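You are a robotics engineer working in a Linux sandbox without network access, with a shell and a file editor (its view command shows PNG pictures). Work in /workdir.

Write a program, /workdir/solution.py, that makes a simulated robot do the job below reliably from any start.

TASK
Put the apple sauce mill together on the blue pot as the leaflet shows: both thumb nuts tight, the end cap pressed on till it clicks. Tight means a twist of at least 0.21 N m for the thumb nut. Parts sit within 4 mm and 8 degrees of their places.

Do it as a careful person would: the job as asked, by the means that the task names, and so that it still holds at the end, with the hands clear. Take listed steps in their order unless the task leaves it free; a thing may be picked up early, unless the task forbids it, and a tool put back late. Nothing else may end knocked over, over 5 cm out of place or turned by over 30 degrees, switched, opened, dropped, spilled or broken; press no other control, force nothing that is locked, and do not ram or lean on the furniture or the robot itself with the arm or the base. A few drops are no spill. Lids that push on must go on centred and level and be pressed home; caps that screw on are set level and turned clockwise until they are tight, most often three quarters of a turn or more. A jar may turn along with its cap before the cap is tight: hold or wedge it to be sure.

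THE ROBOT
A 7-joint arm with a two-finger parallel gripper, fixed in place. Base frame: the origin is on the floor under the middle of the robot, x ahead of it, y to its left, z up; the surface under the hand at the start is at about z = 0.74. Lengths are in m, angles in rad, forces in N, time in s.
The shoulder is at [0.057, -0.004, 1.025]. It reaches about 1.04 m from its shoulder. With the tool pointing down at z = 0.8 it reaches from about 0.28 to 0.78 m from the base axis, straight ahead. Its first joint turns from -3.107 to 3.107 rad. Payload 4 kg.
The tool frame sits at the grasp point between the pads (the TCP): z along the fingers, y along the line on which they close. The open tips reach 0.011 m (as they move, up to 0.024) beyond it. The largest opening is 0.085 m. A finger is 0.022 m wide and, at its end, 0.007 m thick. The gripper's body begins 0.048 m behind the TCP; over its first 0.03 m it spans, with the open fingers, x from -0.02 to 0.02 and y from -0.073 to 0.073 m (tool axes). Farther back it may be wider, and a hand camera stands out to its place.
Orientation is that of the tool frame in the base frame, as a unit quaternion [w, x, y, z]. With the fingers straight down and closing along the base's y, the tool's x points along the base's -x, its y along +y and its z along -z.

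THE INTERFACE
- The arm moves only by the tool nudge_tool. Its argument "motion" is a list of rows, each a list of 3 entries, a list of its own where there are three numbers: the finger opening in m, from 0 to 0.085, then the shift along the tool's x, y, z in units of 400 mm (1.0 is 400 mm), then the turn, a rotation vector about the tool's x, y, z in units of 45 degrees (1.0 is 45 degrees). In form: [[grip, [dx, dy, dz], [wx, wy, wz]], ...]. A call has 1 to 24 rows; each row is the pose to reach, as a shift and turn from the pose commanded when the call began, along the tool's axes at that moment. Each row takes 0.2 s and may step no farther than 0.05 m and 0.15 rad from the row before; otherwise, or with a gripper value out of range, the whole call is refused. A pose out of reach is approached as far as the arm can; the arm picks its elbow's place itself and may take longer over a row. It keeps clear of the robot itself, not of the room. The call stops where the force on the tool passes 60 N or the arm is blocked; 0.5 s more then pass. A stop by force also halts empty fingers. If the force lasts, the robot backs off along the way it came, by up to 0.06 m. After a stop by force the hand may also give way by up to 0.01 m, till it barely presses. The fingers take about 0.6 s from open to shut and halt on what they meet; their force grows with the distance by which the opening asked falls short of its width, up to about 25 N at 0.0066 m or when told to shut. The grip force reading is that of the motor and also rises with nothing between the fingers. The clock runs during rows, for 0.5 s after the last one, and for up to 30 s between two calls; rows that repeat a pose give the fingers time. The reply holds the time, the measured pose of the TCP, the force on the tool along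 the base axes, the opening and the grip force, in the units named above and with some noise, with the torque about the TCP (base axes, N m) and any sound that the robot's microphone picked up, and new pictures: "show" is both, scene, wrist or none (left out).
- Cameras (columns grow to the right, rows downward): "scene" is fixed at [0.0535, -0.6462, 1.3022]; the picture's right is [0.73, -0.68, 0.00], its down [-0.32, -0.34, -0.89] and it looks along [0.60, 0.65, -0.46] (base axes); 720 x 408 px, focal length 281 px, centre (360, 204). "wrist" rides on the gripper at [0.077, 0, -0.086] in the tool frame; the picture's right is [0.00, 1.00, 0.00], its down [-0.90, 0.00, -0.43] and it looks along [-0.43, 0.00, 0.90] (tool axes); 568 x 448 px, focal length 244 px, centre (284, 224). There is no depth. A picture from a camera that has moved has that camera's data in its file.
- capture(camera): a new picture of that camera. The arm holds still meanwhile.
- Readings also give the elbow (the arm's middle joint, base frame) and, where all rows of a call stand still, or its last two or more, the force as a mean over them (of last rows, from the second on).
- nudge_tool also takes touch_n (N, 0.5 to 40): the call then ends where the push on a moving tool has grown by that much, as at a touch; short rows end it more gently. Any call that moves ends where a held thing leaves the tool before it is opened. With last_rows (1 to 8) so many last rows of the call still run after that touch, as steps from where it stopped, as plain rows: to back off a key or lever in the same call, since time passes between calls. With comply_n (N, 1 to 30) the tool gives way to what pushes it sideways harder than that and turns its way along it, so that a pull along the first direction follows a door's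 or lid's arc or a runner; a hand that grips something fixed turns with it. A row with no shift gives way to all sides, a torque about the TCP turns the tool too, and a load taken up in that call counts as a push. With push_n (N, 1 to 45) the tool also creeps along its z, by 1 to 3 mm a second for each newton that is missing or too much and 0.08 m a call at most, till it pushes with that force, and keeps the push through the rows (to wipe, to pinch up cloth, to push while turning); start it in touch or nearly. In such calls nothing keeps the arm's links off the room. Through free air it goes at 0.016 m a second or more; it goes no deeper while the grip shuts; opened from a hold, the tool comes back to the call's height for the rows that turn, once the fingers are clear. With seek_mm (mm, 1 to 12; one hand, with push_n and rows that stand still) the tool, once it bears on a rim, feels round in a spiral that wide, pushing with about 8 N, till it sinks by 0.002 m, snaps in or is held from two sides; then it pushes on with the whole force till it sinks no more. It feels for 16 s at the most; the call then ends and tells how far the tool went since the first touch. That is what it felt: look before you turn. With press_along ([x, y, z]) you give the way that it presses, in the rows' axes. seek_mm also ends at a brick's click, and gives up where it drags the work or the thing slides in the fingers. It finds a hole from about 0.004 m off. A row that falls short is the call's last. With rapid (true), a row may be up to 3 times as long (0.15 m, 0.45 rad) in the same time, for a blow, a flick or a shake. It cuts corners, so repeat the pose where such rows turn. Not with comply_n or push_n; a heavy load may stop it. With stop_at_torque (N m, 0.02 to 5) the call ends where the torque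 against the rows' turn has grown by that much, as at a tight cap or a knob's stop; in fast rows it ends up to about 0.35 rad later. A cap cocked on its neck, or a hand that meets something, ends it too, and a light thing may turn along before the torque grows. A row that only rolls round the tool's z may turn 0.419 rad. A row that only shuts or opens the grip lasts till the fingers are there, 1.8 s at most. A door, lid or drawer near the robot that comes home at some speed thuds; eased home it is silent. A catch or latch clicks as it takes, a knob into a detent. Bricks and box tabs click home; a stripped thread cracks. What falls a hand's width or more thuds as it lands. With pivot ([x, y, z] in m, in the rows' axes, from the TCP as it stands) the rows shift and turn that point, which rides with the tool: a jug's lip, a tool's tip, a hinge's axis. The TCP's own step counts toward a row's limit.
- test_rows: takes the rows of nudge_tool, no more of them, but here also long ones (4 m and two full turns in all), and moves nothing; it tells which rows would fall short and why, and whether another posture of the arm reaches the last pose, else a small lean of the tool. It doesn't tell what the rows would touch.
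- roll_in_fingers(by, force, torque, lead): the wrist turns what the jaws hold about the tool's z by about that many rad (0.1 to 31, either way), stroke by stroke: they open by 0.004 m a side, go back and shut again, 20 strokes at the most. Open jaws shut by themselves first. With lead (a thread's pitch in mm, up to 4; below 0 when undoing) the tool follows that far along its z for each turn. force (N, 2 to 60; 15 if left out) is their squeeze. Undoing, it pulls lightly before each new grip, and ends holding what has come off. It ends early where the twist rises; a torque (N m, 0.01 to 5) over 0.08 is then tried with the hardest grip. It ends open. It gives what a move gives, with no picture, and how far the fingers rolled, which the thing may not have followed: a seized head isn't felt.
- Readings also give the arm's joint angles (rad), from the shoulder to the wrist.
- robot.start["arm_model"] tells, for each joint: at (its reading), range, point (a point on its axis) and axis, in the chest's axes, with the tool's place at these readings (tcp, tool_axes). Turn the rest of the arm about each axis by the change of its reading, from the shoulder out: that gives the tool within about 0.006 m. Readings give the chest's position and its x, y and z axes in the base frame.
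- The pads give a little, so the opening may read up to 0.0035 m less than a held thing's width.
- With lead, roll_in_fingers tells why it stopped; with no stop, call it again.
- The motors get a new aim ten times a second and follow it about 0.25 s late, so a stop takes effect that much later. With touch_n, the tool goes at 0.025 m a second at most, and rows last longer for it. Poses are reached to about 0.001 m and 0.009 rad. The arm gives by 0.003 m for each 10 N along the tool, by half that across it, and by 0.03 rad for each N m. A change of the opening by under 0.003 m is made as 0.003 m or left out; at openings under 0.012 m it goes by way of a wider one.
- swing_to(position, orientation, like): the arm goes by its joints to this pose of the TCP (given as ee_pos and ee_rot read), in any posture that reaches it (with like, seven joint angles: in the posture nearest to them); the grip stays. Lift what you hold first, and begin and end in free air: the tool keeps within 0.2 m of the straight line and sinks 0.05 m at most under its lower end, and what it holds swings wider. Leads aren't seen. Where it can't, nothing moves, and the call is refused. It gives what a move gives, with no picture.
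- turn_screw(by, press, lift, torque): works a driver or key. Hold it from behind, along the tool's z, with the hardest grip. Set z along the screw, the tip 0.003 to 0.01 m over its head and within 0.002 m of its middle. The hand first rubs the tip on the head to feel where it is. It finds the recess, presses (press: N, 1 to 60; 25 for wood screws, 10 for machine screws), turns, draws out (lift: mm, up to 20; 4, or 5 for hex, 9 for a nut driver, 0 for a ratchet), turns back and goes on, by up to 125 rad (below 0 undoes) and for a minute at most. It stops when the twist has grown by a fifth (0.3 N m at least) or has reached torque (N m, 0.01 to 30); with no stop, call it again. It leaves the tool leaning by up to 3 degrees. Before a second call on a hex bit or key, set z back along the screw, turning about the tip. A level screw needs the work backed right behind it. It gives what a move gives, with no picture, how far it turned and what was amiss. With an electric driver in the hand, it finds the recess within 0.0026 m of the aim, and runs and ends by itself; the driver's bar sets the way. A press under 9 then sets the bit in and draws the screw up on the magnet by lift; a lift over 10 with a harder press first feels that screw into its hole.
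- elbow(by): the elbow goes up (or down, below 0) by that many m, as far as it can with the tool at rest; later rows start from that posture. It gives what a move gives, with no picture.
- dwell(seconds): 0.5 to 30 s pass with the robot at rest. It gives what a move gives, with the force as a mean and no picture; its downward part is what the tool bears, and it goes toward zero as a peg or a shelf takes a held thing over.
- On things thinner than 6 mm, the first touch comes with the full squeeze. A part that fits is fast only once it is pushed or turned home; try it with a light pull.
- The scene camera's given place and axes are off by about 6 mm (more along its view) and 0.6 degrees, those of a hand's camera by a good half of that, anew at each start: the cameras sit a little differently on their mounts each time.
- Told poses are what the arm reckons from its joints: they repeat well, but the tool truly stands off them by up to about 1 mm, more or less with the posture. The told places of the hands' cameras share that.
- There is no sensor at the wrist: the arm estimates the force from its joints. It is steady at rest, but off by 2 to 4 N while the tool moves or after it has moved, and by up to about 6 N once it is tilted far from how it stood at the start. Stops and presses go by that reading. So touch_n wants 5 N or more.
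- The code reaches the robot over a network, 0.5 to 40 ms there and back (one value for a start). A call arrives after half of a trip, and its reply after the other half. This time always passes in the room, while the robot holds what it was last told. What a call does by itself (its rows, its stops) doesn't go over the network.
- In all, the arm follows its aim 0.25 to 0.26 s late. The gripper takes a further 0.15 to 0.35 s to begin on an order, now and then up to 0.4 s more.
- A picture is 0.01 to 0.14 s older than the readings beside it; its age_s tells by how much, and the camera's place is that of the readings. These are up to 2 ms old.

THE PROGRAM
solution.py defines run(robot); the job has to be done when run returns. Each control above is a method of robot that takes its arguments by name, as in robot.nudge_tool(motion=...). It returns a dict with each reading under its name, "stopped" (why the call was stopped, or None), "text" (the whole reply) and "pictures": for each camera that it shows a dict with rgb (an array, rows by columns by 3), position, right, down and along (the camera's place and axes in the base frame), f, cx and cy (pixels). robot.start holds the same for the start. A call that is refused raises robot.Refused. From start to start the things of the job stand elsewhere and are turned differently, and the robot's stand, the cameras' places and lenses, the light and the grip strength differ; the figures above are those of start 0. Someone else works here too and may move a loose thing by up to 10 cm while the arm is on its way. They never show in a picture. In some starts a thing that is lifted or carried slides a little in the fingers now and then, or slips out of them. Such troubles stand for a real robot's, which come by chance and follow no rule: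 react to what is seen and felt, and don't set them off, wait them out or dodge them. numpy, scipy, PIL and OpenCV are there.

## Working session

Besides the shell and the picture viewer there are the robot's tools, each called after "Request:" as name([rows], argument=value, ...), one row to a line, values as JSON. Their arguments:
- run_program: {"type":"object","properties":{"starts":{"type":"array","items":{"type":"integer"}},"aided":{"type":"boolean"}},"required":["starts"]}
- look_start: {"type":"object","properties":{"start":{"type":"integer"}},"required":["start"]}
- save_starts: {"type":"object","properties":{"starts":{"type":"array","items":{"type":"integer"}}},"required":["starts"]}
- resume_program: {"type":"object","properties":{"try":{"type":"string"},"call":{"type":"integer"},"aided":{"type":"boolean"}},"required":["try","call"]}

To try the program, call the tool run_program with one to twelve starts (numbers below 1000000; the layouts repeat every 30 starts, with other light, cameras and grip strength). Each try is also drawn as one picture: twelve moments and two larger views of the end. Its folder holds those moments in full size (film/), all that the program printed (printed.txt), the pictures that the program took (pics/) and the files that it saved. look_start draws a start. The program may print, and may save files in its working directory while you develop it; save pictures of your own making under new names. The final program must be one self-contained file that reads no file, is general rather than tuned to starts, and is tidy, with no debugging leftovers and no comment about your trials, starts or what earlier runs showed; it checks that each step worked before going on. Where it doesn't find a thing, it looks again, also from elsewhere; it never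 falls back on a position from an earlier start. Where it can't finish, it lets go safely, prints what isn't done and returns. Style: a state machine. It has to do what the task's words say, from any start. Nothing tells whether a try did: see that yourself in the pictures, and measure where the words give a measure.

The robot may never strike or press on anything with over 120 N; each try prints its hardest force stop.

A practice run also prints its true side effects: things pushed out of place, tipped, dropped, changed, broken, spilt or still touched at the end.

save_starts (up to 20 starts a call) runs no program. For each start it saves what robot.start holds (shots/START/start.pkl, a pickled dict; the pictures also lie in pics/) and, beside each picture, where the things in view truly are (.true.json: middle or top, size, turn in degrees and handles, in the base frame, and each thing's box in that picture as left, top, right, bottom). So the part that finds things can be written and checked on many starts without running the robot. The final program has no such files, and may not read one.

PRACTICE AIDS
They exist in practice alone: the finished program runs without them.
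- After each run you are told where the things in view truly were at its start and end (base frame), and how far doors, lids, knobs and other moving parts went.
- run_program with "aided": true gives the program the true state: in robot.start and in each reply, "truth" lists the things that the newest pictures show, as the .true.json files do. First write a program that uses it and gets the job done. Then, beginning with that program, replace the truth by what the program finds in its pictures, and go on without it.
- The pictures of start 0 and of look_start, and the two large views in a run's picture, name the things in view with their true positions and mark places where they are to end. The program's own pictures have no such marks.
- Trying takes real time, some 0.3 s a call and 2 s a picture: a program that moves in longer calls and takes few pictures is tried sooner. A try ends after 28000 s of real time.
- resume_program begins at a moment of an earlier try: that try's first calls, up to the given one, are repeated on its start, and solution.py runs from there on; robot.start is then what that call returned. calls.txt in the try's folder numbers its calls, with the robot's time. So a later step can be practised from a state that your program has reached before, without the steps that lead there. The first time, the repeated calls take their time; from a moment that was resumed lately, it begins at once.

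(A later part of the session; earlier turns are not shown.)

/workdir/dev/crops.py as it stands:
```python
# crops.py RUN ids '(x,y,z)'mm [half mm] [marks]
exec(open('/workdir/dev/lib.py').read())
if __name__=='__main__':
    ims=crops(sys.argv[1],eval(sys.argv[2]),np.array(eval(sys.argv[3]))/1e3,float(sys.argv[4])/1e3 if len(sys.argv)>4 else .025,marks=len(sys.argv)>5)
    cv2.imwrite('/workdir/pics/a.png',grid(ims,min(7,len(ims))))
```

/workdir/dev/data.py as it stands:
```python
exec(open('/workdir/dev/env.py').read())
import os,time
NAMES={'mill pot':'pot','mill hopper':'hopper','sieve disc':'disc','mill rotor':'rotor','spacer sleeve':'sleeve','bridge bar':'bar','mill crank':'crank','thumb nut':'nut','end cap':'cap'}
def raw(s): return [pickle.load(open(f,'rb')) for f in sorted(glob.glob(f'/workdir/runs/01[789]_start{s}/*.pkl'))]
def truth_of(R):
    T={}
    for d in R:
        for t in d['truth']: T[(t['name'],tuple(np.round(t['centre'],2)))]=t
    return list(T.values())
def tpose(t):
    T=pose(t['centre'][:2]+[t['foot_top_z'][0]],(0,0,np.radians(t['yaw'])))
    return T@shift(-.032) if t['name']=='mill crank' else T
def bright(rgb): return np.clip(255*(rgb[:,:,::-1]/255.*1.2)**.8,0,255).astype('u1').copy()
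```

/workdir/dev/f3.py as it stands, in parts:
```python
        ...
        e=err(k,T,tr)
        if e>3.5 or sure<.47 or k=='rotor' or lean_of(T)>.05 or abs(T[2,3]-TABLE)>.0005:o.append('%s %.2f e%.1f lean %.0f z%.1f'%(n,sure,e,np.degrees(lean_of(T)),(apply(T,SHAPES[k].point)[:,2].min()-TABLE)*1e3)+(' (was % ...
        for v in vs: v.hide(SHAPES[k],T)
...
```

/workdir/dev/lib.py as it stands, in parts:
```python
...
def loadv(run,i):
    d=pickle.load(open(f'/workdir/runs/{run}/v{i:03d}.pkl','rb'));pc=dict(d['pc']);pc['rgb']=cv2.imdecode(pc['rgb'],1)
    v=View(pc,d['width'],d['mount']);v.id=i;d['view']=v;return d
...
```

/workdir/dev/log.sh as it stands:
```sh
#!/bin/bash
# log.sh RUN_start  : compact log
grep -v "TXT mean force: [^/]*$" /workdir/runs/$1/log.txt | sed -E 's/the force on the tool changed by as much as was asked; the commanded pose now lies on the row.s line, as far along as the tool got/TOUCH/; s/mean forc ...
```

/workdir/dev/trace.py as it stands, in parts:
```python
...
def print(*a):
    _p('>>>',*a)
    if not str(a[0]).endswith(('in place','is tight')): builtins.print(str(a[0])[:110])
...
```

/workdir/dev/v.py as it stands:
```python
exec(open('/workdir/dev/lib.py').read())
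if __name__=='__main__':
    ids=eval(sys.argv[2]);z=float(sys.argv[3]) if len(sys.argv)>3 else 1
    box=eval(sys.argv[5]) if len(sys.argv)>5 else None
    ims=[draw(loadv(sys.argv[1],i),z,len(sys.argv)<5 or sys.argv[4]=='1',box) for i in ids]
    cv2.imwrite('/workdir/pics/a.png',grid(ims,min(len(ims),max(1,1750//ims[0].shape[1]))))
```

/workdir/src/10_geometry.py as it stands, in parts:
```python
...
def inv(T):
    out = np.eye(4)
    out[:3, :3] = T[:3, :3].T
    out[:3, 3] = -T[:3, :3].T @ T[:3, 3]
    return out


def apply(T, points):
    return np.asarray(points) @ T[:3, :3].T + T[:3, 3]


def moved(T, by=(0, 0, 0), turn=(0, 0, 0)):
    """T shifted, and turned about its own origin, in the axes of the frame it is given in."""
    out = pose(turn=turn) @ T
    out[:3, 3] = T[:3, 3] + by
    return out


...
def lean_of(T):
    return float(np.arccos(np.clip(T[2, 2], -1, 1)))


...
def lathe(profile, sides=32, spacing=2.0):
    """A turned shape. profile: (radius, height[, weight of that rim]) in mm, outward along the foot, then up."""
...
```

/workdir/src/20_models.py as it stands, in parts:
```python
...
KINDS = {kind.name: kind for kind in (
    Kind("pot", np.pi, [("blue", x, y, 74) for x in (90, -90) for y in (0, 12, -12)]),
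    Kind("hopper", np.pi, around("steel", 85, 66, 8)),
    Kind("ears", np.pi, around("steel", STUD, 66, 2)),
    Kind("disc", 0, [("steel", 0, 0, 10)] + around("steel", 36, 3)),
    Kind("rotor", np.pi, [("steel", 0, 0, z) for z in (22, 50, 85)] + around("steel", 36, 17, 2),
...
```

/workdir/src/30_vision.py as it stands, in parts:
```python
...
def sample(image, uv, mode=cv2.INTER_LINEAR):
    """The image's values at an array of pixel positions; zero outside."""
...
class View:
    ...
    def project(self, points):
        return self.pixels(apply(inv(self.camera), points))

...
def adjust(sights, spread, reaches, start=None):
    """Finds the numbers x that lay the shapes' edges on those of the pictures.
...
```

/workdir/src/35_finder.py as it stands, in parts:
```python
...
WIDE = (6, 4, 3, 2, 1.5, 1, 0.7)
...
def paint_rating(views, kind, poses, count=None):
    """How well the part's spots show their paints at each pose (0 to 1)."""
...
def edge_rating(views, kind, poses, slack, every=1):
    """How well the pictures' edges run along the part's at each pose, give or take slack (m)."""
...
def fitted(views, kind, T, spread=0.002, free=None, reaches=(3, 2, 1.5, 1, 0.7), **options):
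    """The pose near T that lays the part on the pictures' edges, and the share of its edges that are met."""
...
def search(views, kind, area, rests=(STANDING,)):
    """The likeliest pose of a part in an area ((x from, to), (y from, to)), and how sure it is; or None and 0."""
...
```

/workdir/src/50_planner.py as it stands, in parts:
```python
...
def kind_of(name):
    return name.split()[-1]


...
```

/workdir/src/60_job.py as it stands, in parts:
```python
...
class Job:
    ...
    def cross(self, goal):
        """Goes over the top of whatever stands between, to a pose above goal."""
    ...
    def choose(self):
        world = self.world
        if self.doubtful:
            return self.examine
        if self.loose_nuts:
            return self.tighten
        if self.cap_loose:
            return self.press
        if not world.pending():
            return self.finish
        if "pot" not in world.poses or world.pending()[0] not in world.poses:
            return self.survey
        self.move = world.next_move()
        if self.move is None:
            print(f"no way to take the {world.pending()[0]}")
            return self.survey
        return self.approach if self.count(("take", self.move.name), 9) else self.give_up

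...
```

View /workdir/pics/a.png

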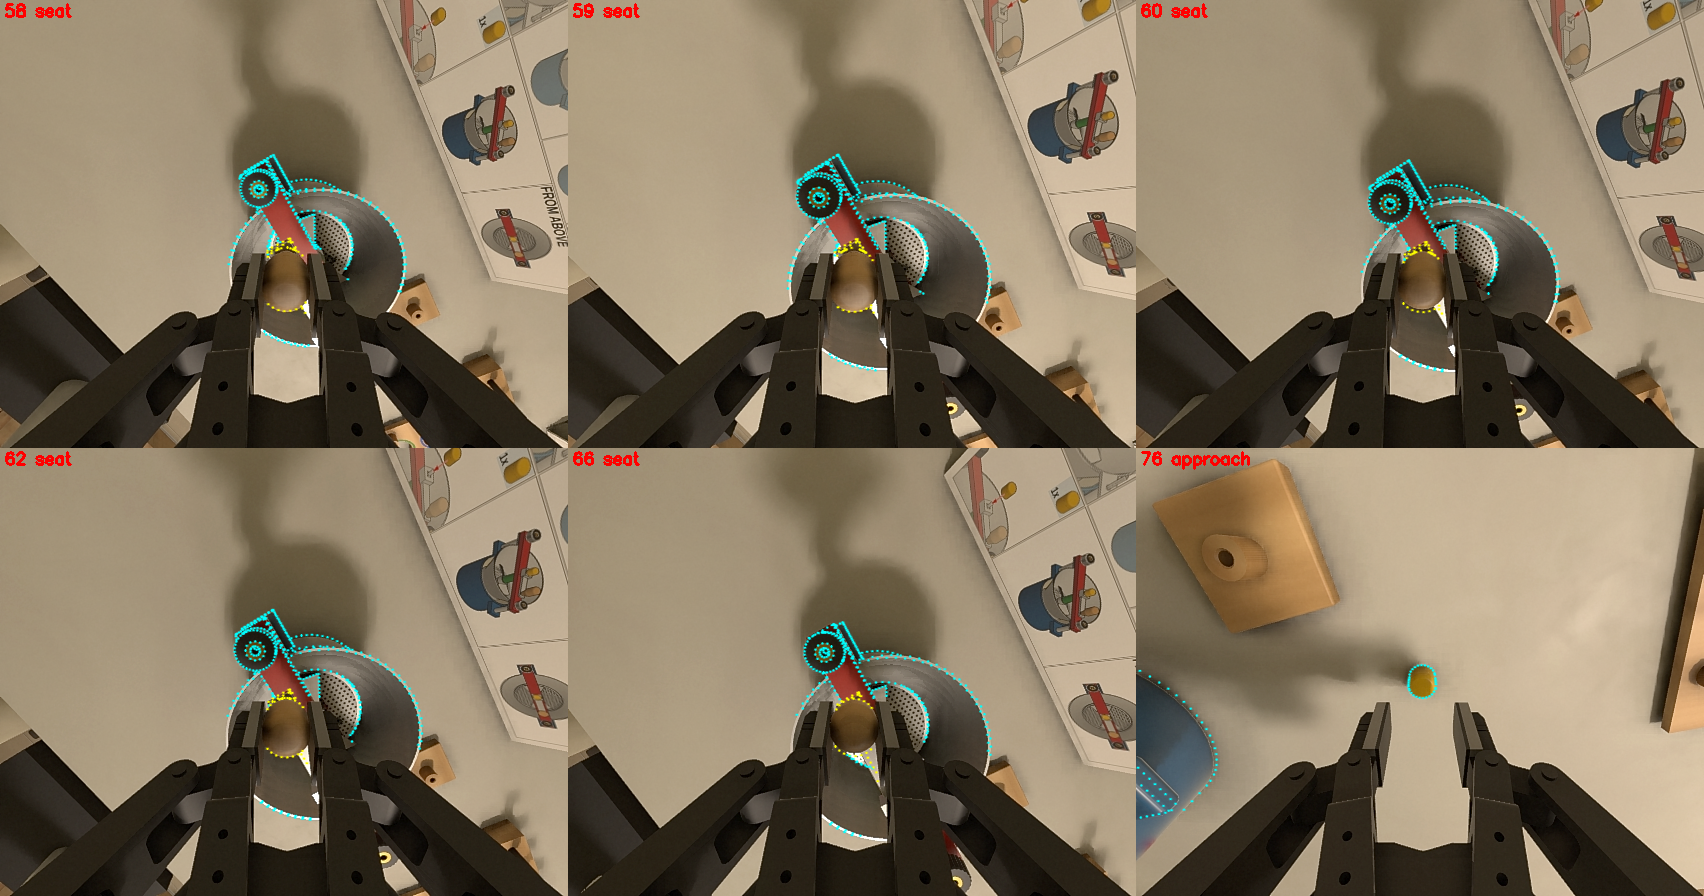

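```bash
cd /workdir && cat > /tmp/t.py <<'EOF'
exec(open('/workdir/dev/lib.py').read())
import re
for run in sorted(glob.glob('runs/023_start*')):
    for l in open(run+'/log.txt'):
        m=re.search(r'conf (\w+) v (\d+) .* sure ([\d.]+)',l)
        if m and float(m[3])<.36:
            d=loadv(run[5:],int(m[2]));v=d['view']
            if d['state']!='approach': continue
            n=d['move'][0];k=KINDS[kind_of(n)];T,sh=fitted([v],k,d['poses'][n],reaches=WIDE)
            im=np.log(cv2.GaussianBlur(v.rgb.astype(np.float32),(0,0),1)+8);im-=np.median(im[v.free>0],axis=0)
            c=sample(im,v.project(apply(T,k.spots[:1])))[0]
            print(run[9:],m[2],n,m[3],'share %.2f edge %.2f paint %.2f'%(sh,edge_rating([v],k,T[None],.001)[0],paint_rating([v],k,T[None])[0]),'red %.2f blue %.2f light %.2f'%(c[0]-c[1],c[2]-c[1],c.mean()),'lean %.0f'%np.degrees(lean_of(T)))
EOF
python /tmp/t.py; for s in 0 1 2 4 5 6 7 8 9 10; do dev/log.sh 023_start$s 120 | awk -v s=$s '/MOVE/{m=$4" "$5" "$6" "$7" "$8} /held v/{gsub(/[\[\]]/," "); d=sqrt($6*$6+$7*$7+$8*$8); a=sqrt($9*$9+$10*$10+$11*$11); if((d>3||a>3) && (d-pd>1.5||pd-d>1.5||a-pa>2)) print s,m,$0; pd=d;pa=a}'; done
```

```text
start0 87 cap 0.13 share 0.52 edge 0.36 paint 0.15 red 0.24 blue -1.13 light -1.05 lean 90
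start0 97 cap 0.25 share 0.55 edge 0.39 paint 0.27 red 0.24 blue -1.16 light -1.02 lean 91
start0 107 cap 0.21 share 0.51 edge 0.36 paint 0.24 red 0.22 blue -1.09 light -1.01 lean 87
start0 117 cap 0.27 share 0.50 edge 0.34 paint 0.35 red 0.24 blue -1.03 light -0.97 lean 91
start1 56 first nut 0.00 share 0.04 edge -0.00 paint 0.00 red -0.00 blue 0.01 light 0.05 lean 0
start10 76 cap 0.00 share 0.71 edge 0.53 paint 0.07 red 0.23 blue -1.73 light -1.07 lean 0
start2 65 first nut 0.00 share 0.05 edge -0.00 paint 0.00 red 0.01 blue 0.00 light 0.05 lean 0
start2 94 cap 0.18 share 0.71 edge 0.54 paint 0.15 red 0.25 blue -1.65 light -1.05 lean 0
start2 105 cap 0.00 share 0.71 edge 0.53 paint 0.07 red 0.24 blue -1.74 light -1.08 lean 0
start2 116 cap 0.20 share 0.70 edge 0.54 paint 0.17 red 0.24 blue -1.61 light -1.04 lean 0
start2 127 cap 0.28 share 0.70 edge 0.54 paint 0.22 red 0.24 blue -1.63 light -1.03 lean 0
start2 139 cap 0.20 share 0.54 edge 0.47 paint 0.19 red 0.24 blue -1.18 light -1.02 lean 91
start2 150 cap 0.23 share 0.57 edge 0.47 paint 0.22 red 0.25 blue -1.15 light -1.03 lean 90
start2 161 cap 0.18 share 0.58 edge 0.47 paint 0.17 red 0.25 blue -1.18 light -1.05 lean 91
start2 172 cap 0.19 share 0.59 edge 0.46 paint 0.18 red 0.24 blue -1.17 light -1.04 lean 91
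start9 62 rotor 0.00 share 0.06 edge 0.03 paint 0.00 red -0.02 blue -0.00 light 0.07 lean 0
1 fit hopper pitch 0 cost  126 #51  held v 16  -3.2 0.5 3.2 -1.5 -0.5 2.5  share 0.61 w2.7
1 fit rotor pitch 16 cost  182 #93  held v 28  -1.6 -0. 6.1 0.7 -0.2 -2.3  share 0.60 w9.5
1 fit bar pitch -8 cost  315 #179  held v 53  -1.4 -0.2 4.4 0. -0.5 -0.1  share 0.67 w24.0
4 fit rotor pitch 0 cost  298 #164  held v 48  -0.1 0. -0.3 0. -0.3 3.1  share 0.63 w10.1
4 park second nut pitch 142  616 #341  held v 98  -3. -0.7 4.1 -0.2 5.6 -0.1  share 0.58 w27.9
7 fit hopper pitch 0 cost  120 #47  held v 15  -0.6 0.9 4.9 -1.5 -0.4 0.9  share 0.62 w3.2
7 fit rotor pitch 0 cost  180 #89  held v 27  -0.4 -0.3 33.3 0.5 -0.7 -0.5  share 0.72 w7.2
8 fit sleeve pitch 0 cost  200 #115  held v 34  -0.1 -0. -6.2 -0. 44.7 0.   share 0.52 w21.6
9 fit hopper pitch 0 cost  183 #75  held v 24  -1.3 0.5 5.7 -1. -1. 0.6  share 0.50 w2.3
9 fit bar pitch -8 cost  560 #302  held v 87  -0.5 -0.2 3.8 0. 0. 0.   share 0.78 w23.9
10 fit crank pitch 8 cost  317 #198  held v 59  -4. 0.3 4.5 -0.3 -0.1 0.   share 0.60 w23.6
10 fit crank pitch 8 cost  323 #202  held v 60  -4.6 0.1 6.7 -0.2 -1.6 -0.1  share 0.56 w23.6
10 fit crank pitch 8 cost  334 #210  held v 62  -3.6 0.2 5.1 -0.5 -5.9 0.8  share 0.67 w23.6
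10 fit crank pitch 8 cost  358 #226  held v 66  -0.5 0.2 2.3 -0.7 -17.5 0.9  share 0.64 w23.6
```

```bash
cd /workdir && dev/log.sh 023_start5 190 | sed -n '/\[274 #162\] RECOVER/,$p' | head -24; echo;  dev/log.sh 023_start4 170 | sed -n '/\[150/,$p' | grep -v -E "mill v|held v|conf (pot|hopper|bar|crank|sleeve|cap)" | tail -n +1 | sed -n '/APPROACH rotor/,$p' | head -130
```

```text
[274 #162] RECOVER 
[277 #164] SURVEY 
[304 #183] mill v 52 [0.1 -0.2 -0.1] share 0.50
[304 #183] conf cap v 52 [-0.3 -0.3 0. 0. 0. 0. ] sure 0.60
[304 #183] conf nut v 52 [-0.5 0.8 0. 0. 0. 0. ] sure 0.65
[304 #183] conf nut v 52 [-0.3 0. 0. 0. 0. 0. ] sure 0.61
[304 #183] conf crank v 52 [-0.1 -0.6 0. 0. 0. 0.4] sure 0.50
[304 #183] search bar 0.74 [504.7 167.3 740. ] lean 0 yaw -109
[304 #183] search bar 0.75 [504.8 167.4 738.6] lean 4 yaw -109
[304 #183] found {'pot': [717, 115, 740], 'cap': [720, -107, 740], 'first nut': [484, 351, 740], 'second nut': [614, 36, 740], 'crank': [666, -24, 740], 'bar': [505, 167, 740]} cpu 3
[304 #183] EXAMINE 
[331 #195] conf bar v 56 [-0.7 0.6 0. 0. 0. 0.2] sure 0.77
[331 #195] search bar 0.77 [504. 167.9 740. ] lean 0 yaw 71
[331 #195] search bar 0.80 [504.5 167.6 738.5] lean 3 yaw -109
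[331 #195] >>> no way to take the bar
[331 #195] SURVEY 
[358 #213] mill v 62 [-0.2 -0. 0. ] share 0.50
[358 #213] conf bar v 62 [0.2 -0.1 0. 0.3 0.2 -0.1] sure 0.77
[358 #213] conf cap v 62 [-0.2 -0. 0. 0. 0. 0. ] sure 0.61
[358 #213] conf nut v 62 [0. -0.1 0. 0. 0. 0. ] sure 0.64
[358 #213] conf nut v 62 [0. 0. 0. 0. 0. 0.] sure 0.62
[358 #213] conf crank v 62 [0.2 -0.2 0. 0. 0. 0.5] sure 0.50
[358 #213] found {'pot': [717, 115, 740], 'bar': [505, 167, 739], 'cap': [719, -107, 740], 'first nut': [484, 351, 740], 'second nut': [614, 36, 740], 'crank': [667, -25, 740]} cpu 2
[358 #213] >>> no way to take the bar
```

```bash
cd /workdir && dev/log.sh 023_start4 150 | grep -v -E "mill v|conf (pot|hopper|bar|crank|sleeve|cap)" | sed -n '/\[205 #117\] RECOVER/,+12p;/\[418 #246\] RECOVER/,$p' | head -120; dev/log.sh 023_start8 150 | sed -n '/MOVE fit sleeve/,+16p'
```

```text
[205 #117] RECOVER 
[209 #119] SURVEY 
[237 #138] conf nut v 40 [-0.3 -0. 0. 0. 0. 0. ] sure 0.67
[237 #138] conf nut v 40 [-0.1 0.2 0. 0. 0. 0. ] sure 0.69
[237 #138] search rotor 0.51 [487.1 -280.8 740.6] lean 1 yaw -123
[237 #138] search rotor 0.51 [487.2 -280.9 740.5] lean 1 yaw 57
[237 #138] search rotor 0.25 [624.9 -623.4 743.2] lean 33 yaw -166
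[237 #138] search rotor 0.27 [581.7 -583.4 751.2] lean 96 yaw 95
[237 #138] found {'pot': [679, 208, 740], 'bar': [513, 281, 740], 'sleeve': [486, 526, 740], 'cap': [604, -11, 740], 'first nut': [839, 311, 740], 'se
[237 #138] EXAMINE 
[274 #150] conf rotor v 44 [-0. 0.3 -0.8 0.2 0.7 -0.3] sure 0.57
[274 #150] search rotor 0.57 [487.1 -280.5 739.8] lean 0 yaw -123
[274 #150] search rotor 0.57 [487. -280.5 739.8] lean 0 yaw -123
[418 #246] RECOVER 
[421 #248] SURVEY 
[447 #267] search nut 0.46 [653.3 549.4 740. ] lean 0 yaw 0
[447 #267] search nut 0.46 [653.4 545.4 742.4] lean 10 yaw 2
[447 #267] search nut 0.55 [196.5 194.3 745.9] lean 90 yaw 176
[447 #267] search nut 0.59 [653.4 554.7 757.2] lean 179 yaw 1
[447 #267] search nut 0.49 [654.2 555.4 733.9] lean 2 yaw -134
[447 #267] found {'pot': [676, 206, 740], 'cap': [604, -11, 740], 'crank': [600, -183, 740], 'second nut': [653, 555, 757, 179]} cpu 5
[447 #267] EXAMINE 
[474 #273] conf nut v 79 [0.5 -0.1 0.1 -0.4 1.3 0.9] sure 0.59
[474 #273] search nut 0.47 [654.3 555. 740. ] lean 0 yaw 0
[474 #273] search nut 0.51 [652.7 556.2 738.5] lean 7 yaw -6
[474 #273] search nut 0.34 [649.9 568.1 746.5] lean 53 yaw 101
[474 #273] search nut 0.59 [654.1 555.3 756.5] lean 179 yaw 18
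[474 #273] search nut 0.53 [653.3 552.1 736.1] lean 8 yaw 19
[474 #273] MOVE park second nut pitch -135 cost 6.6 lean 179>90 from [654.1 555.3 756.5] to [527.7 111.3 753.4]
[474 #273] APPROACH second nut
[486 #277] conf nut v 80 [-0.8 -1. 0.1 3.9 -0.2 0.2] sure 0.52
[489 #279] conf nut v 81 [-0.8 -4. 0.8 11.8 -2.6 1. ] sure 0.48
[489 #279] MOVE park second nut pitch 150 cost 7.0 lean 165>90 from [652.5 550.2 757.4] to [501.5 228.1 753.4]
[489 #279] APPROACH second nut
[503 #283] conf nut v 82 [0.2 1. 1.5 -1.4 -0.5 0. ] sure 0.39
[505 #285] conf nut v 83 [0.6 3.6 -1.7 -12.5 4.8 1.1] sure 0.49
[512 #289] held v 84 [-0.9 0. 0.8 -0.1 -0.5 0.1] share 0.46 w27.9
[521 #293] SET_DOWN 
[521 #294] held v 85 [-0.9 -0.1 0.9 -0.1 0.5 0. ] share 0.43 w27.9
[523 #295] TXT stopped in row 8: the held thing left the tool; the commanded pose is now the measured one | z784.9 F [1.4 1.7 -3.3] w0.0
[523 #295] >>> set_down: stopped in row 8: the held thing left the tool; the commanded pose is now the measured one
[523 #295] RECOVER 
[526 #297] SURVEY 
[556 #316] search nut 0.60 [502.7 281. 740. ] lean 0 yaw 0
[556 #316] search nut 0.60 [502.7 281. 740. ] lean 0 yaw 0
[556 #316] search nut 0.49 [218.4 192.6 772.1] lean 90 yaw 176
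[556 #316] search nut 0.66 [502.9 281.3 759. ] lean 177 yaw 1
[556 #316] search nut 0.63 [501.9 282.4 736.4] lean 4 yaw -0
[556 #316] found {'pot': [676, 206, 740], 'cap': [604, -11, 740], 'crank': [600, -183, 740], 'second nut': [503, 281, 759, 177]} cpu 5
[556 #316] EXAMINE 
[583 #327] conf nut v 94 [0.3 1.6 -1.1 -4.1 -1.3 -1.8] sure 0.64
[583 #327] search nut 0.35 [507.1 285.3 740. ] lean 0 yaw 0
[583 #327] search nut 0.34 [507.1 285.3 740. ] lean 0 yaw 0
[583 #327] search nut 0.36 [496.2 291.6 746.9] lean 93 yaw -10
[583 #327] search nut 0.64 [503.2 282.8 757.7] lean 179 yaw 16
[583 #327] search nut 0.55 [503.2 282.4 735.4] lean 1 yaw 116
[583 #327] MOVE park second nut pitch 142 cost 6.4 lean 179>90 from [503.2 282.9 757.9] to [540.5 327.5 753.4]
[583 #327] APPROACH second nut
[594 #331] conf nut v 95 [-0. -0.2 0.2 -0.8 -0.3 -0.1] sure 0.48
[596 #333] conf nut v 96 [-0. -0.3 0.2 -2.7 0.3 -0.1] sure 0.56
[603 #337] held v 97 [-0.7 -0.4 -0.2 -0. 0.4 0.1] share 0.55 w27.9
[616 #340] SET_DOWN 
[616 #341] held v 98 [-3. -0.7 4.1 -0.2 5.6 -0.1] share 0.58 w27.9
[620 #343] lowered [0. 0.1 -4.6] free
[623 #346] conf nut v 99 [0.2 0.8 -1.1 -1.5 -0.9 0.2] sure 0.41
[623 #346] EXAMINE 
[647 #359] conf nut v 103 [-0.4 0.1 2.3 2.2 2.5 -1.1] sure 0.58
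[647 #359] search nut 0.29 [545.8 318.1 740. ] lean 0 yaw 0
[647 #359] search nut 0.33 [549.9 318.9 743. ] lean 19 yaw -20
[647 #359] search nut 0.58 [540.3 328.5 754.6] lean 91 yaw -75
[647 #359] search nut 0.36 [544.4 316.1 764.5] lean 167 yaw -8
[647 #359] search nut 0.35 [550.8 318.1 743.2] lean 23 yaw -137
[647 #359] MOVE park second nut pitch -98 cost 9.5 lean 91>91 from [540.3 328.5 754.6] to [506. 229. 753.8]
[647 #359] APPROACH second nut
[655 #363] conf nut v 104 [-0.5 -0.1 -0.8 -2.5 -1.7 3. ] sure 0.40
[657 #365] conf nut v 105 [0.6 -0.5 0. 3.1 1. -1.2] sure 0.51
[663 #368] TXT stopped in row 6: the held thing left the tool; the commanded pose is now the measured one | z812.8 F [-0.3 0. -1.3] w0.0
[663 #368] >>> grasp: stopped in row 6: the held thing left the tool; the commanded pose is now the measured one
[663 #368] RECOVER 
[666 #370] SURVEY 
[693 #389] search cap 0.65 [604. -20.7 740. ] lean 0 yaw 0
[693 #389] search nut 0.27 [598.8 0.3 740. ] lean 0 yaw 0
[693 #389] search nut 0.32 [600.4 7.4 742. ] lean 25 yaw -2
[693 #389] search nut 0.48 [209.9 193.2 762.7] lean 90 yaw 174
[693 #389] search nut 0.31 [598.3 11.1 753.6] lean 168 yaw 7
[693 #389] search nut 0.32 [720.8 -479.5 751.1] lean 60 yaw -83
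[693 #389] found {'pot': [676, 206, 740], 'crank': [600, -183, 740], 'cap': [604, -21, 740], 'second nut': [210, 193, 763, 90]} cpu 6
[693 #389] EXAMINE 
[715 #398] conf nut v 114 [0.9 1.1 -0.4 0.8 -0. 1.8] sure 0.05
[715 #398] search nut 0.13 [194.7 178.9 740. ] lean 0 yaw 0
[715 #398] search nut 0.25 [200.6 185.1 758.5] lean 47 yaw -14
[715 #398] search nut 0.27 [206.6 198.9 765.3] lean 74 yaw 21
[715 #398] search nut 0.16 [196.4 178.3 767.5] lean 169 yaw 15
[715 #398] search nut 0.27 [202.3 178.8 760.3] lean 47 yaw 176
[715 #398] SURVEY 
[740 #416] search nut 0.25 [599.5 3.9 740. ] lean 0 yaw 0
[740 #416] search nut 0.27 [599.3 1.3 743.1] lean 4 yaw -15
[740 #416] search nut 0.47 [212.7 192.9 765.7] lean 90 yaw 175
[740 #416] search nut 0.32 [598.6 -3.1 762.1] lean 142 yaw 18
[740 #416] search nut 0.45 [201.3 198.9 755.5] lean 43 yaw 167
[740 #416] found {'pot': [676, 206, 740], 'cap': [604, -21, 740], 'crank': [600, -183, 740], 'second nut': [213, 193, 766, 90]} cpu 5
[740 #416] EXAMINE 
[762 #425] conf nut v 123 [0.6 0.9 0.4 -1.6 -0. -4.9] sure 0.05
[762 #425] search nut 0.09 [196.8 177.9 740. ] lean 0 yaw 0
[762 #425] search nut 0.23 [200.8 177.9 759.3] lean 42 yaw -2
[762 #425] search nut 0.22 [191. 176. 770.9] lean 90 yaw 144
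[762 #425] search nut 0.15 [199.1 179.2 772.2] lean 175 yaw -1
[762 #425] search nut 0.27 [202.3 180. 760.3] lean 47 yaw 179
[762 #425] SURVEY 
[788 #443] search nut 0.26 [599.4 4. 740. ] lean 0 yaw 0
[788 #443] search nut 0.31 [600.5 8.2 743.4] lean 31 yaw 0
[788 #443] search nut 0.52 [213.4 193. 766.6] lean 90 yaw 172
[788 #443] search nut 0.32 [598.7 0.8 759. ] lean 154 yaw -9
[788 #443] search nut 0.35 [727.5 -486.1 739.6] lean 61 yaw -82
[788 #443] found {'pot': [676, 206, 740], 'cap': [604, -21, 740], 'crank': [601, -183, 740], 'second nut': [213, 193, 767, 90]} cpu 5
[788 #443] EXAMINE 
[809 #452] conf nut v 132 [0.4 1.7 1.2 -1.1 -0.5 -4.2] sure 0.05
[809 #452] search nut 0.09 [196.3 178.2 740. ] lean 0 yaw 0
[809 #452] search nut 0.27 [202.8 181.1 760.5] lean 47 yaw -10
[809 #452] search nut 0.22 [207.9 197.4 756. ] lean 74 yaw 17
[180 #99] MOVE fit sleeve pitch 0 cost 0.1 lean 0>0 from [409.3 330.2 740. ] to [636.7 107.5 834. ]
[180 #99] APPROACH sleeve
[186 #103] conf sleeve v 30 [-0.6 0.4 0. 0. 0. 0. ] sure 0.59
[187 #105] conf sleeve v 31 [0.1 -0.3 0. 0. 0. 0. ] sure 0.61
[193 #109] held v 32 [-0.6 -0. 0.5 -0.1 -1. -0. ] share 0.66 w21.6
[198 #113] held v 33 [-0.5 -0.1 0.5 -0.1 0.7 -0. ] share 0.48 w21.6
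[198 #113] mill v 33 [-0.3 0.1 -0. ] share 0.57
[200 #115] held v 34 [-0.1 -0. -6.2 -0. 44.7 0. ] share 0.52 w21.6
[200 #115] mill v 34 [0.4 -0.2 -0. ] share 0.57
[202 #116] TXT out of reach, approached as far as the arm can: row 4 (row 4: joint 6 at its end (1 is at the shoulder); short by 0.005 m and 0.157 rad
[202 #116] short by [4.8 1.9 -8.4]
[203 #117] TXT out of reach, approached as far as the arm can: row 1 (row 1: joint 6 at its end (1 is at the shoulder); short by 0.003 m and 0.105 rad
[203 #117] short by [5.1 1.5 -8.4]
[204 #118] TXT out of reach, approached as far as the arm can: row 2 (row 2: joint 6 at its end (1 is at the shoulder); short by 0.004 m and 0.035 rad
[204 #118] lowered [4.1 0.6 77.7] stop
[205 #119] TXT out of reach, approached as far as the arm can: row 1 (row 1: joint 6 at its end (1 is at the shoulder); short by 0.003 m and 0.105 rad
[205 #119] short by [7.4 2.1 -4. ]
```

```bash
cd /workdir && cat > /tmp/t.py <<'EOF'
exec(open('/workdir/dev/lib.py').read())
from scipy.spatial import ConvexHull
for n in ('nut','crank','rotor','cap','sleeve','disc','bar','hopper'):
    k=KINDS[n];P=k.shape.triangles.reshape(-1,3);H=ConvexHull(P)
    for r in k.rests[1:]:
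        up=r[2,:3];i=np.argsort(H.equations[:,:3]@up)
        A=np.linalg.norm(np.cross(P[H.simplices[:,1]]-P[H.simplices[:,0]],P[H.simplices[:,2]]-P[H.simplices[:,0]]),axis=1)*5e5
        print(n,up.round(3),[((-H.equations[j,:3]).round(3).tolist(),round(A[j])) for j in i[:4]])
EOF
python /tmp/t.py; cat dev/p2.py; python dev/crops.py 023_start4 'range(76,104)' '(540,328,753)' 30; cp pics/a.png pics/b.png;  python dev/v.py 023_start4 '[83,84,85,96,97,98,104,105,106]' 1.5 1 '(184,150,384,350)'
```

```text
nut [1. 0. 0.] [([0.991, 0.131, -0.0], 24), ([0.991, 0.131, -0.0], 24), ([0.991, -0.131, -0.0], 24), ([0.991, -0.131, -0.0], 24)]
nut [ 0.  0. -1.] [([0.0, 0.0, -1.0], 14), ([0.0, 0.0, -1.0], 20), ([0.0, 0.0, -1.0], 38), ([0.0, 0.0, -1.0], 5)]
nut [-0.58  0.    0.81] [([-0.576, 0.076, 0.814], 7), ([-0.576, 0.076, 0.814], 14), ([-0.576, -0.076, 0.814], 14), ([-0.576, -0.076, 0.814], 7)]
crank [0. 1. 0.] [([0.013, 1.0, -0.0], 454), ([0.013, 1.0, -0.0], 750), ([0.0, 0.998, 0.056], 187), ([-0.131, 0.991, -0.0], 31)]
crank [ 0. -1.  0.] [([0.013, -1.0, -0.0], 750), ([0.013, -1.0, -0.0], 454), ([0.0, -0.998, 0.056], 187), ([-0.131, -0.991, -0.0], 31)]
crank [ 0.4   0.   -0.92] [([0.407, 0.0, -0.913], 790), ([0.399, 0.053, -0.915], 89), ([0.399, -0.053, -0.915], 89), ([0.257, 0.034, -0.966], 2)]
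rotor [-0.27 -0.46  0.85] [([-0.292, -0.484, 0.825], 656), ([-0.302, -0.393, 0.869], 11), ([-0.221, -0.534, 0.816], 2), ([-0.305, -0.354, 0.884], 621)]
rotor [-0.07  0.96 -0.25] [([-0.075, 0.964, -0.257], 3316), ([-0.186, 0.936, -0.299], 53), ([0.18, 0.903, -0.389], 41), ([-0.152, 0.766, -0.625], 1)]
cap [1. 0. 0.] [([0.991, 0.131, 0.0], 16), ([0.991, 0.131, 0.0], 16), ([0.991, -0.131, -0.0], 16), ([0.991, -0.131, -0.0], 16)]
cap [ 0.  0. -1.] [([-0.0, 0.0, -1.0], 9), ([-0.0, 0.0, -1.0], 10), ([-0.0, 0.0, -1.0], 5), ([-0.0, 0.0, -1.0], 10)]
sleeve [1. 0. 0.] [([0.991, 0.131, 0.0], 41), ([0.991, 0.131, 0.0], 41), ([0.991, -0.131, -0.0], 41), ([0.991, -0.131, -0.0], 41)]
# planning for fallen parts
__name__='x'
exec(open('/workdir/dev/p1.py').read())
rnd=np.random.default_rng(int(sys.argv[2]) if len(sys.argv)>2 else 0)
for s in eval(sys.argv[1]):
  for name,rests in (('rotor',[2]),('sleeve',[1]),('first nut',[1,2,3]),('crank',[1,3]),('cap',[1,2])):
    for r in rests:
        w=world(s);k=KINDS[kind_of(name)]
        if not w.pot_in_reach(w.poses['pot'],.004):
            w.poses['pot']=moved(w.poses['pot'],unit((SHOULDER-w.poses['pot'][:3,3])*[1,1,0])*.06)
        for n in STEPS[:STEPS.index(name)]: w.poses[n]=w.seat(n);w.fitted.append(n)
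        for _ in range(50):
            T=pose(w.poses[name][:3,3]*[1,1,0]+TABLE*UP+np.r_[rnd.normal(0,.02,2),0])@rot_z(rnd.uniform(0,6.3))@k.rests[r]
            R=w.room([name]);c=w.cloud(name,T)
            if min(R.parts.query(c)[0].min(),R.clutter.query(c)[0].min())>.002: break
        w.poses[name]=T;o=[];t0=time.time()
        for i in range(5):
            m=w.next_move()
            if m is None: o.append('STUCK r%.2f'%radius(w.poses[name][:3,3]));break
            o.append('%s%s p%.0f l%.0f c%.1f'%(m.purpose[0],'' if m.name==name else ' '+m.name,np.degrees(m.hold.pitch),np.degrees(lean_of(m.goal)),m.cost))
            w.poses[m.name]=m.goal;w.parked.add(m.name)
            if kind_of(m.name)=='crank' and .5<lean_of(m.goal)<1.1: w.poses[m.name]=pose(m.goal[:3,3]*[1,1,0]+TABLE*UP)
            if m.purpose=='fit': break
        print(s,name,r,'; '.join(o),'%.0fs'%(time.time()-t0),flush=True)
```

View /workdir/pics/a.png

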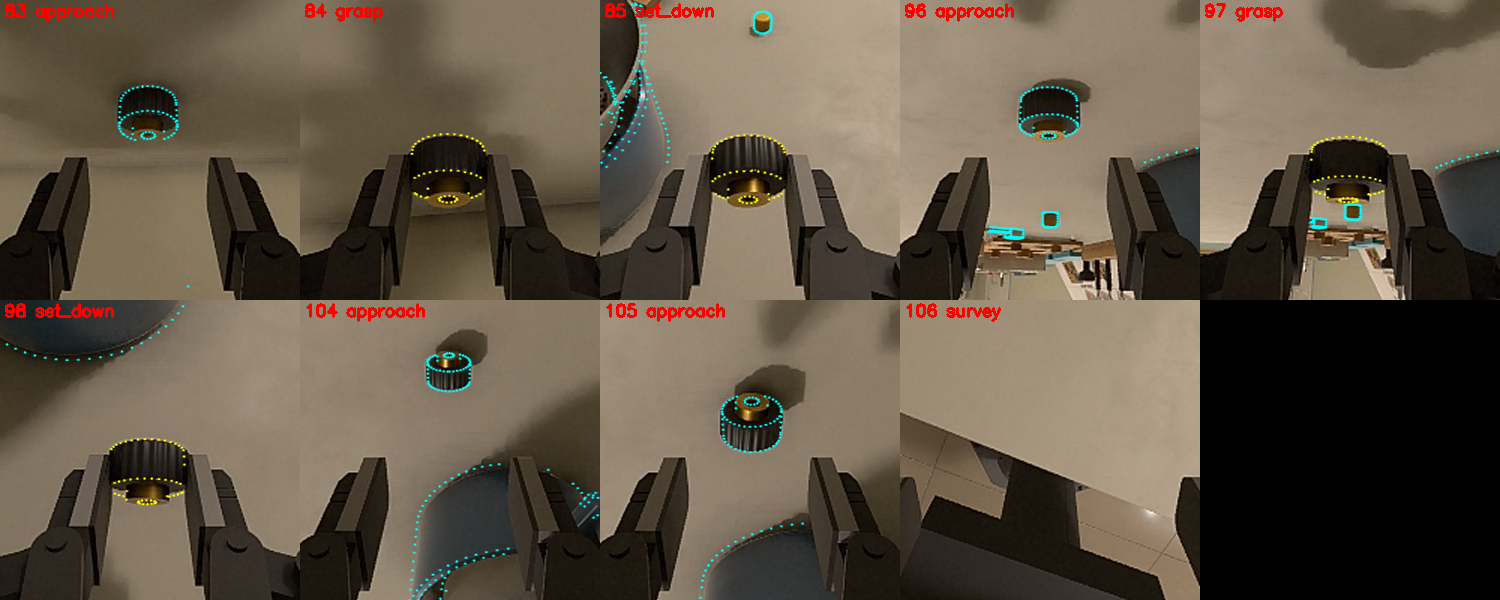

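```bash
cd /workdir && cat > /tmp/t.py <<'EOF'
exec(open('/workdir/dev/lib.py').read())
def nut(x):
    rb,hb,R,H,rh=x
    return lathe([(rh,0),(rb,0),(rb,hb),(R,hb),(R,H),(3.1,H),(3.1,0,0)],24,1.5) 
x0=np.array([6.5,5,13.3,18,3.1])
for ids,wid in (([77,78,79,80,81,82,83],80),([91,92,93,94,95,96],95),([100,101,102,103,104,105],104)):
    vs=[loadv('023_start4',i)['view'] for i in ids];T=loadv('023_start4',wid)['poses']['second nut']
    base=nut(x0)
    def sights(x):
        s=nut(x0+x[6:]);P=moved(T,x[:3],x[3:6])
        if len(s.point)!=len(base.point): s=nut(x0+x[6:]*0)
        return [(v,s,inv(v.camera)@P,{}) for v in vs]
    import builtins
    def nut(x):
        rb,hb,R,H,rh=x
        return lathe([(rh,0),(rb,0),(rb,hb),(R,hb),(R,H),(3.1,H),(3.1,0,0)],48,100) 
    base=nut(x0)
    x,sh,e=adjust(sights,[.002]*3+[.05]*3+[1,1.5,.5,.5,.5],(3,2,1.5,1,.7,.7))
    print(x0+x[6:],e[6:],sh,moved(T,x[:3],x[3:6])[:3,3]*1e3)
EOF
python /tmp/t.py; python dev/crops.py 023_start4 'range(100,106)' '(540,328,753)' 22
```

```text
[ 7.64  4.77 13.4  17.58  3.52] [0.07 0.17 0.08 0.18 0.16] 0.6744110864207291 [653.57 554.66 757.01]
[ 7.39  4.83 13.33 17.65  3.63] [0.09 0.13 0.08 0.18 0.17] 0.7216965139928888 [503.22 282.78 758.08]
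[ 7.45  4.91 13.28 17.59  3.37] [0.12 0.15 0.11 0.15 0.28] 0.6057435391390206 [540.31 328.43 753.95]
```

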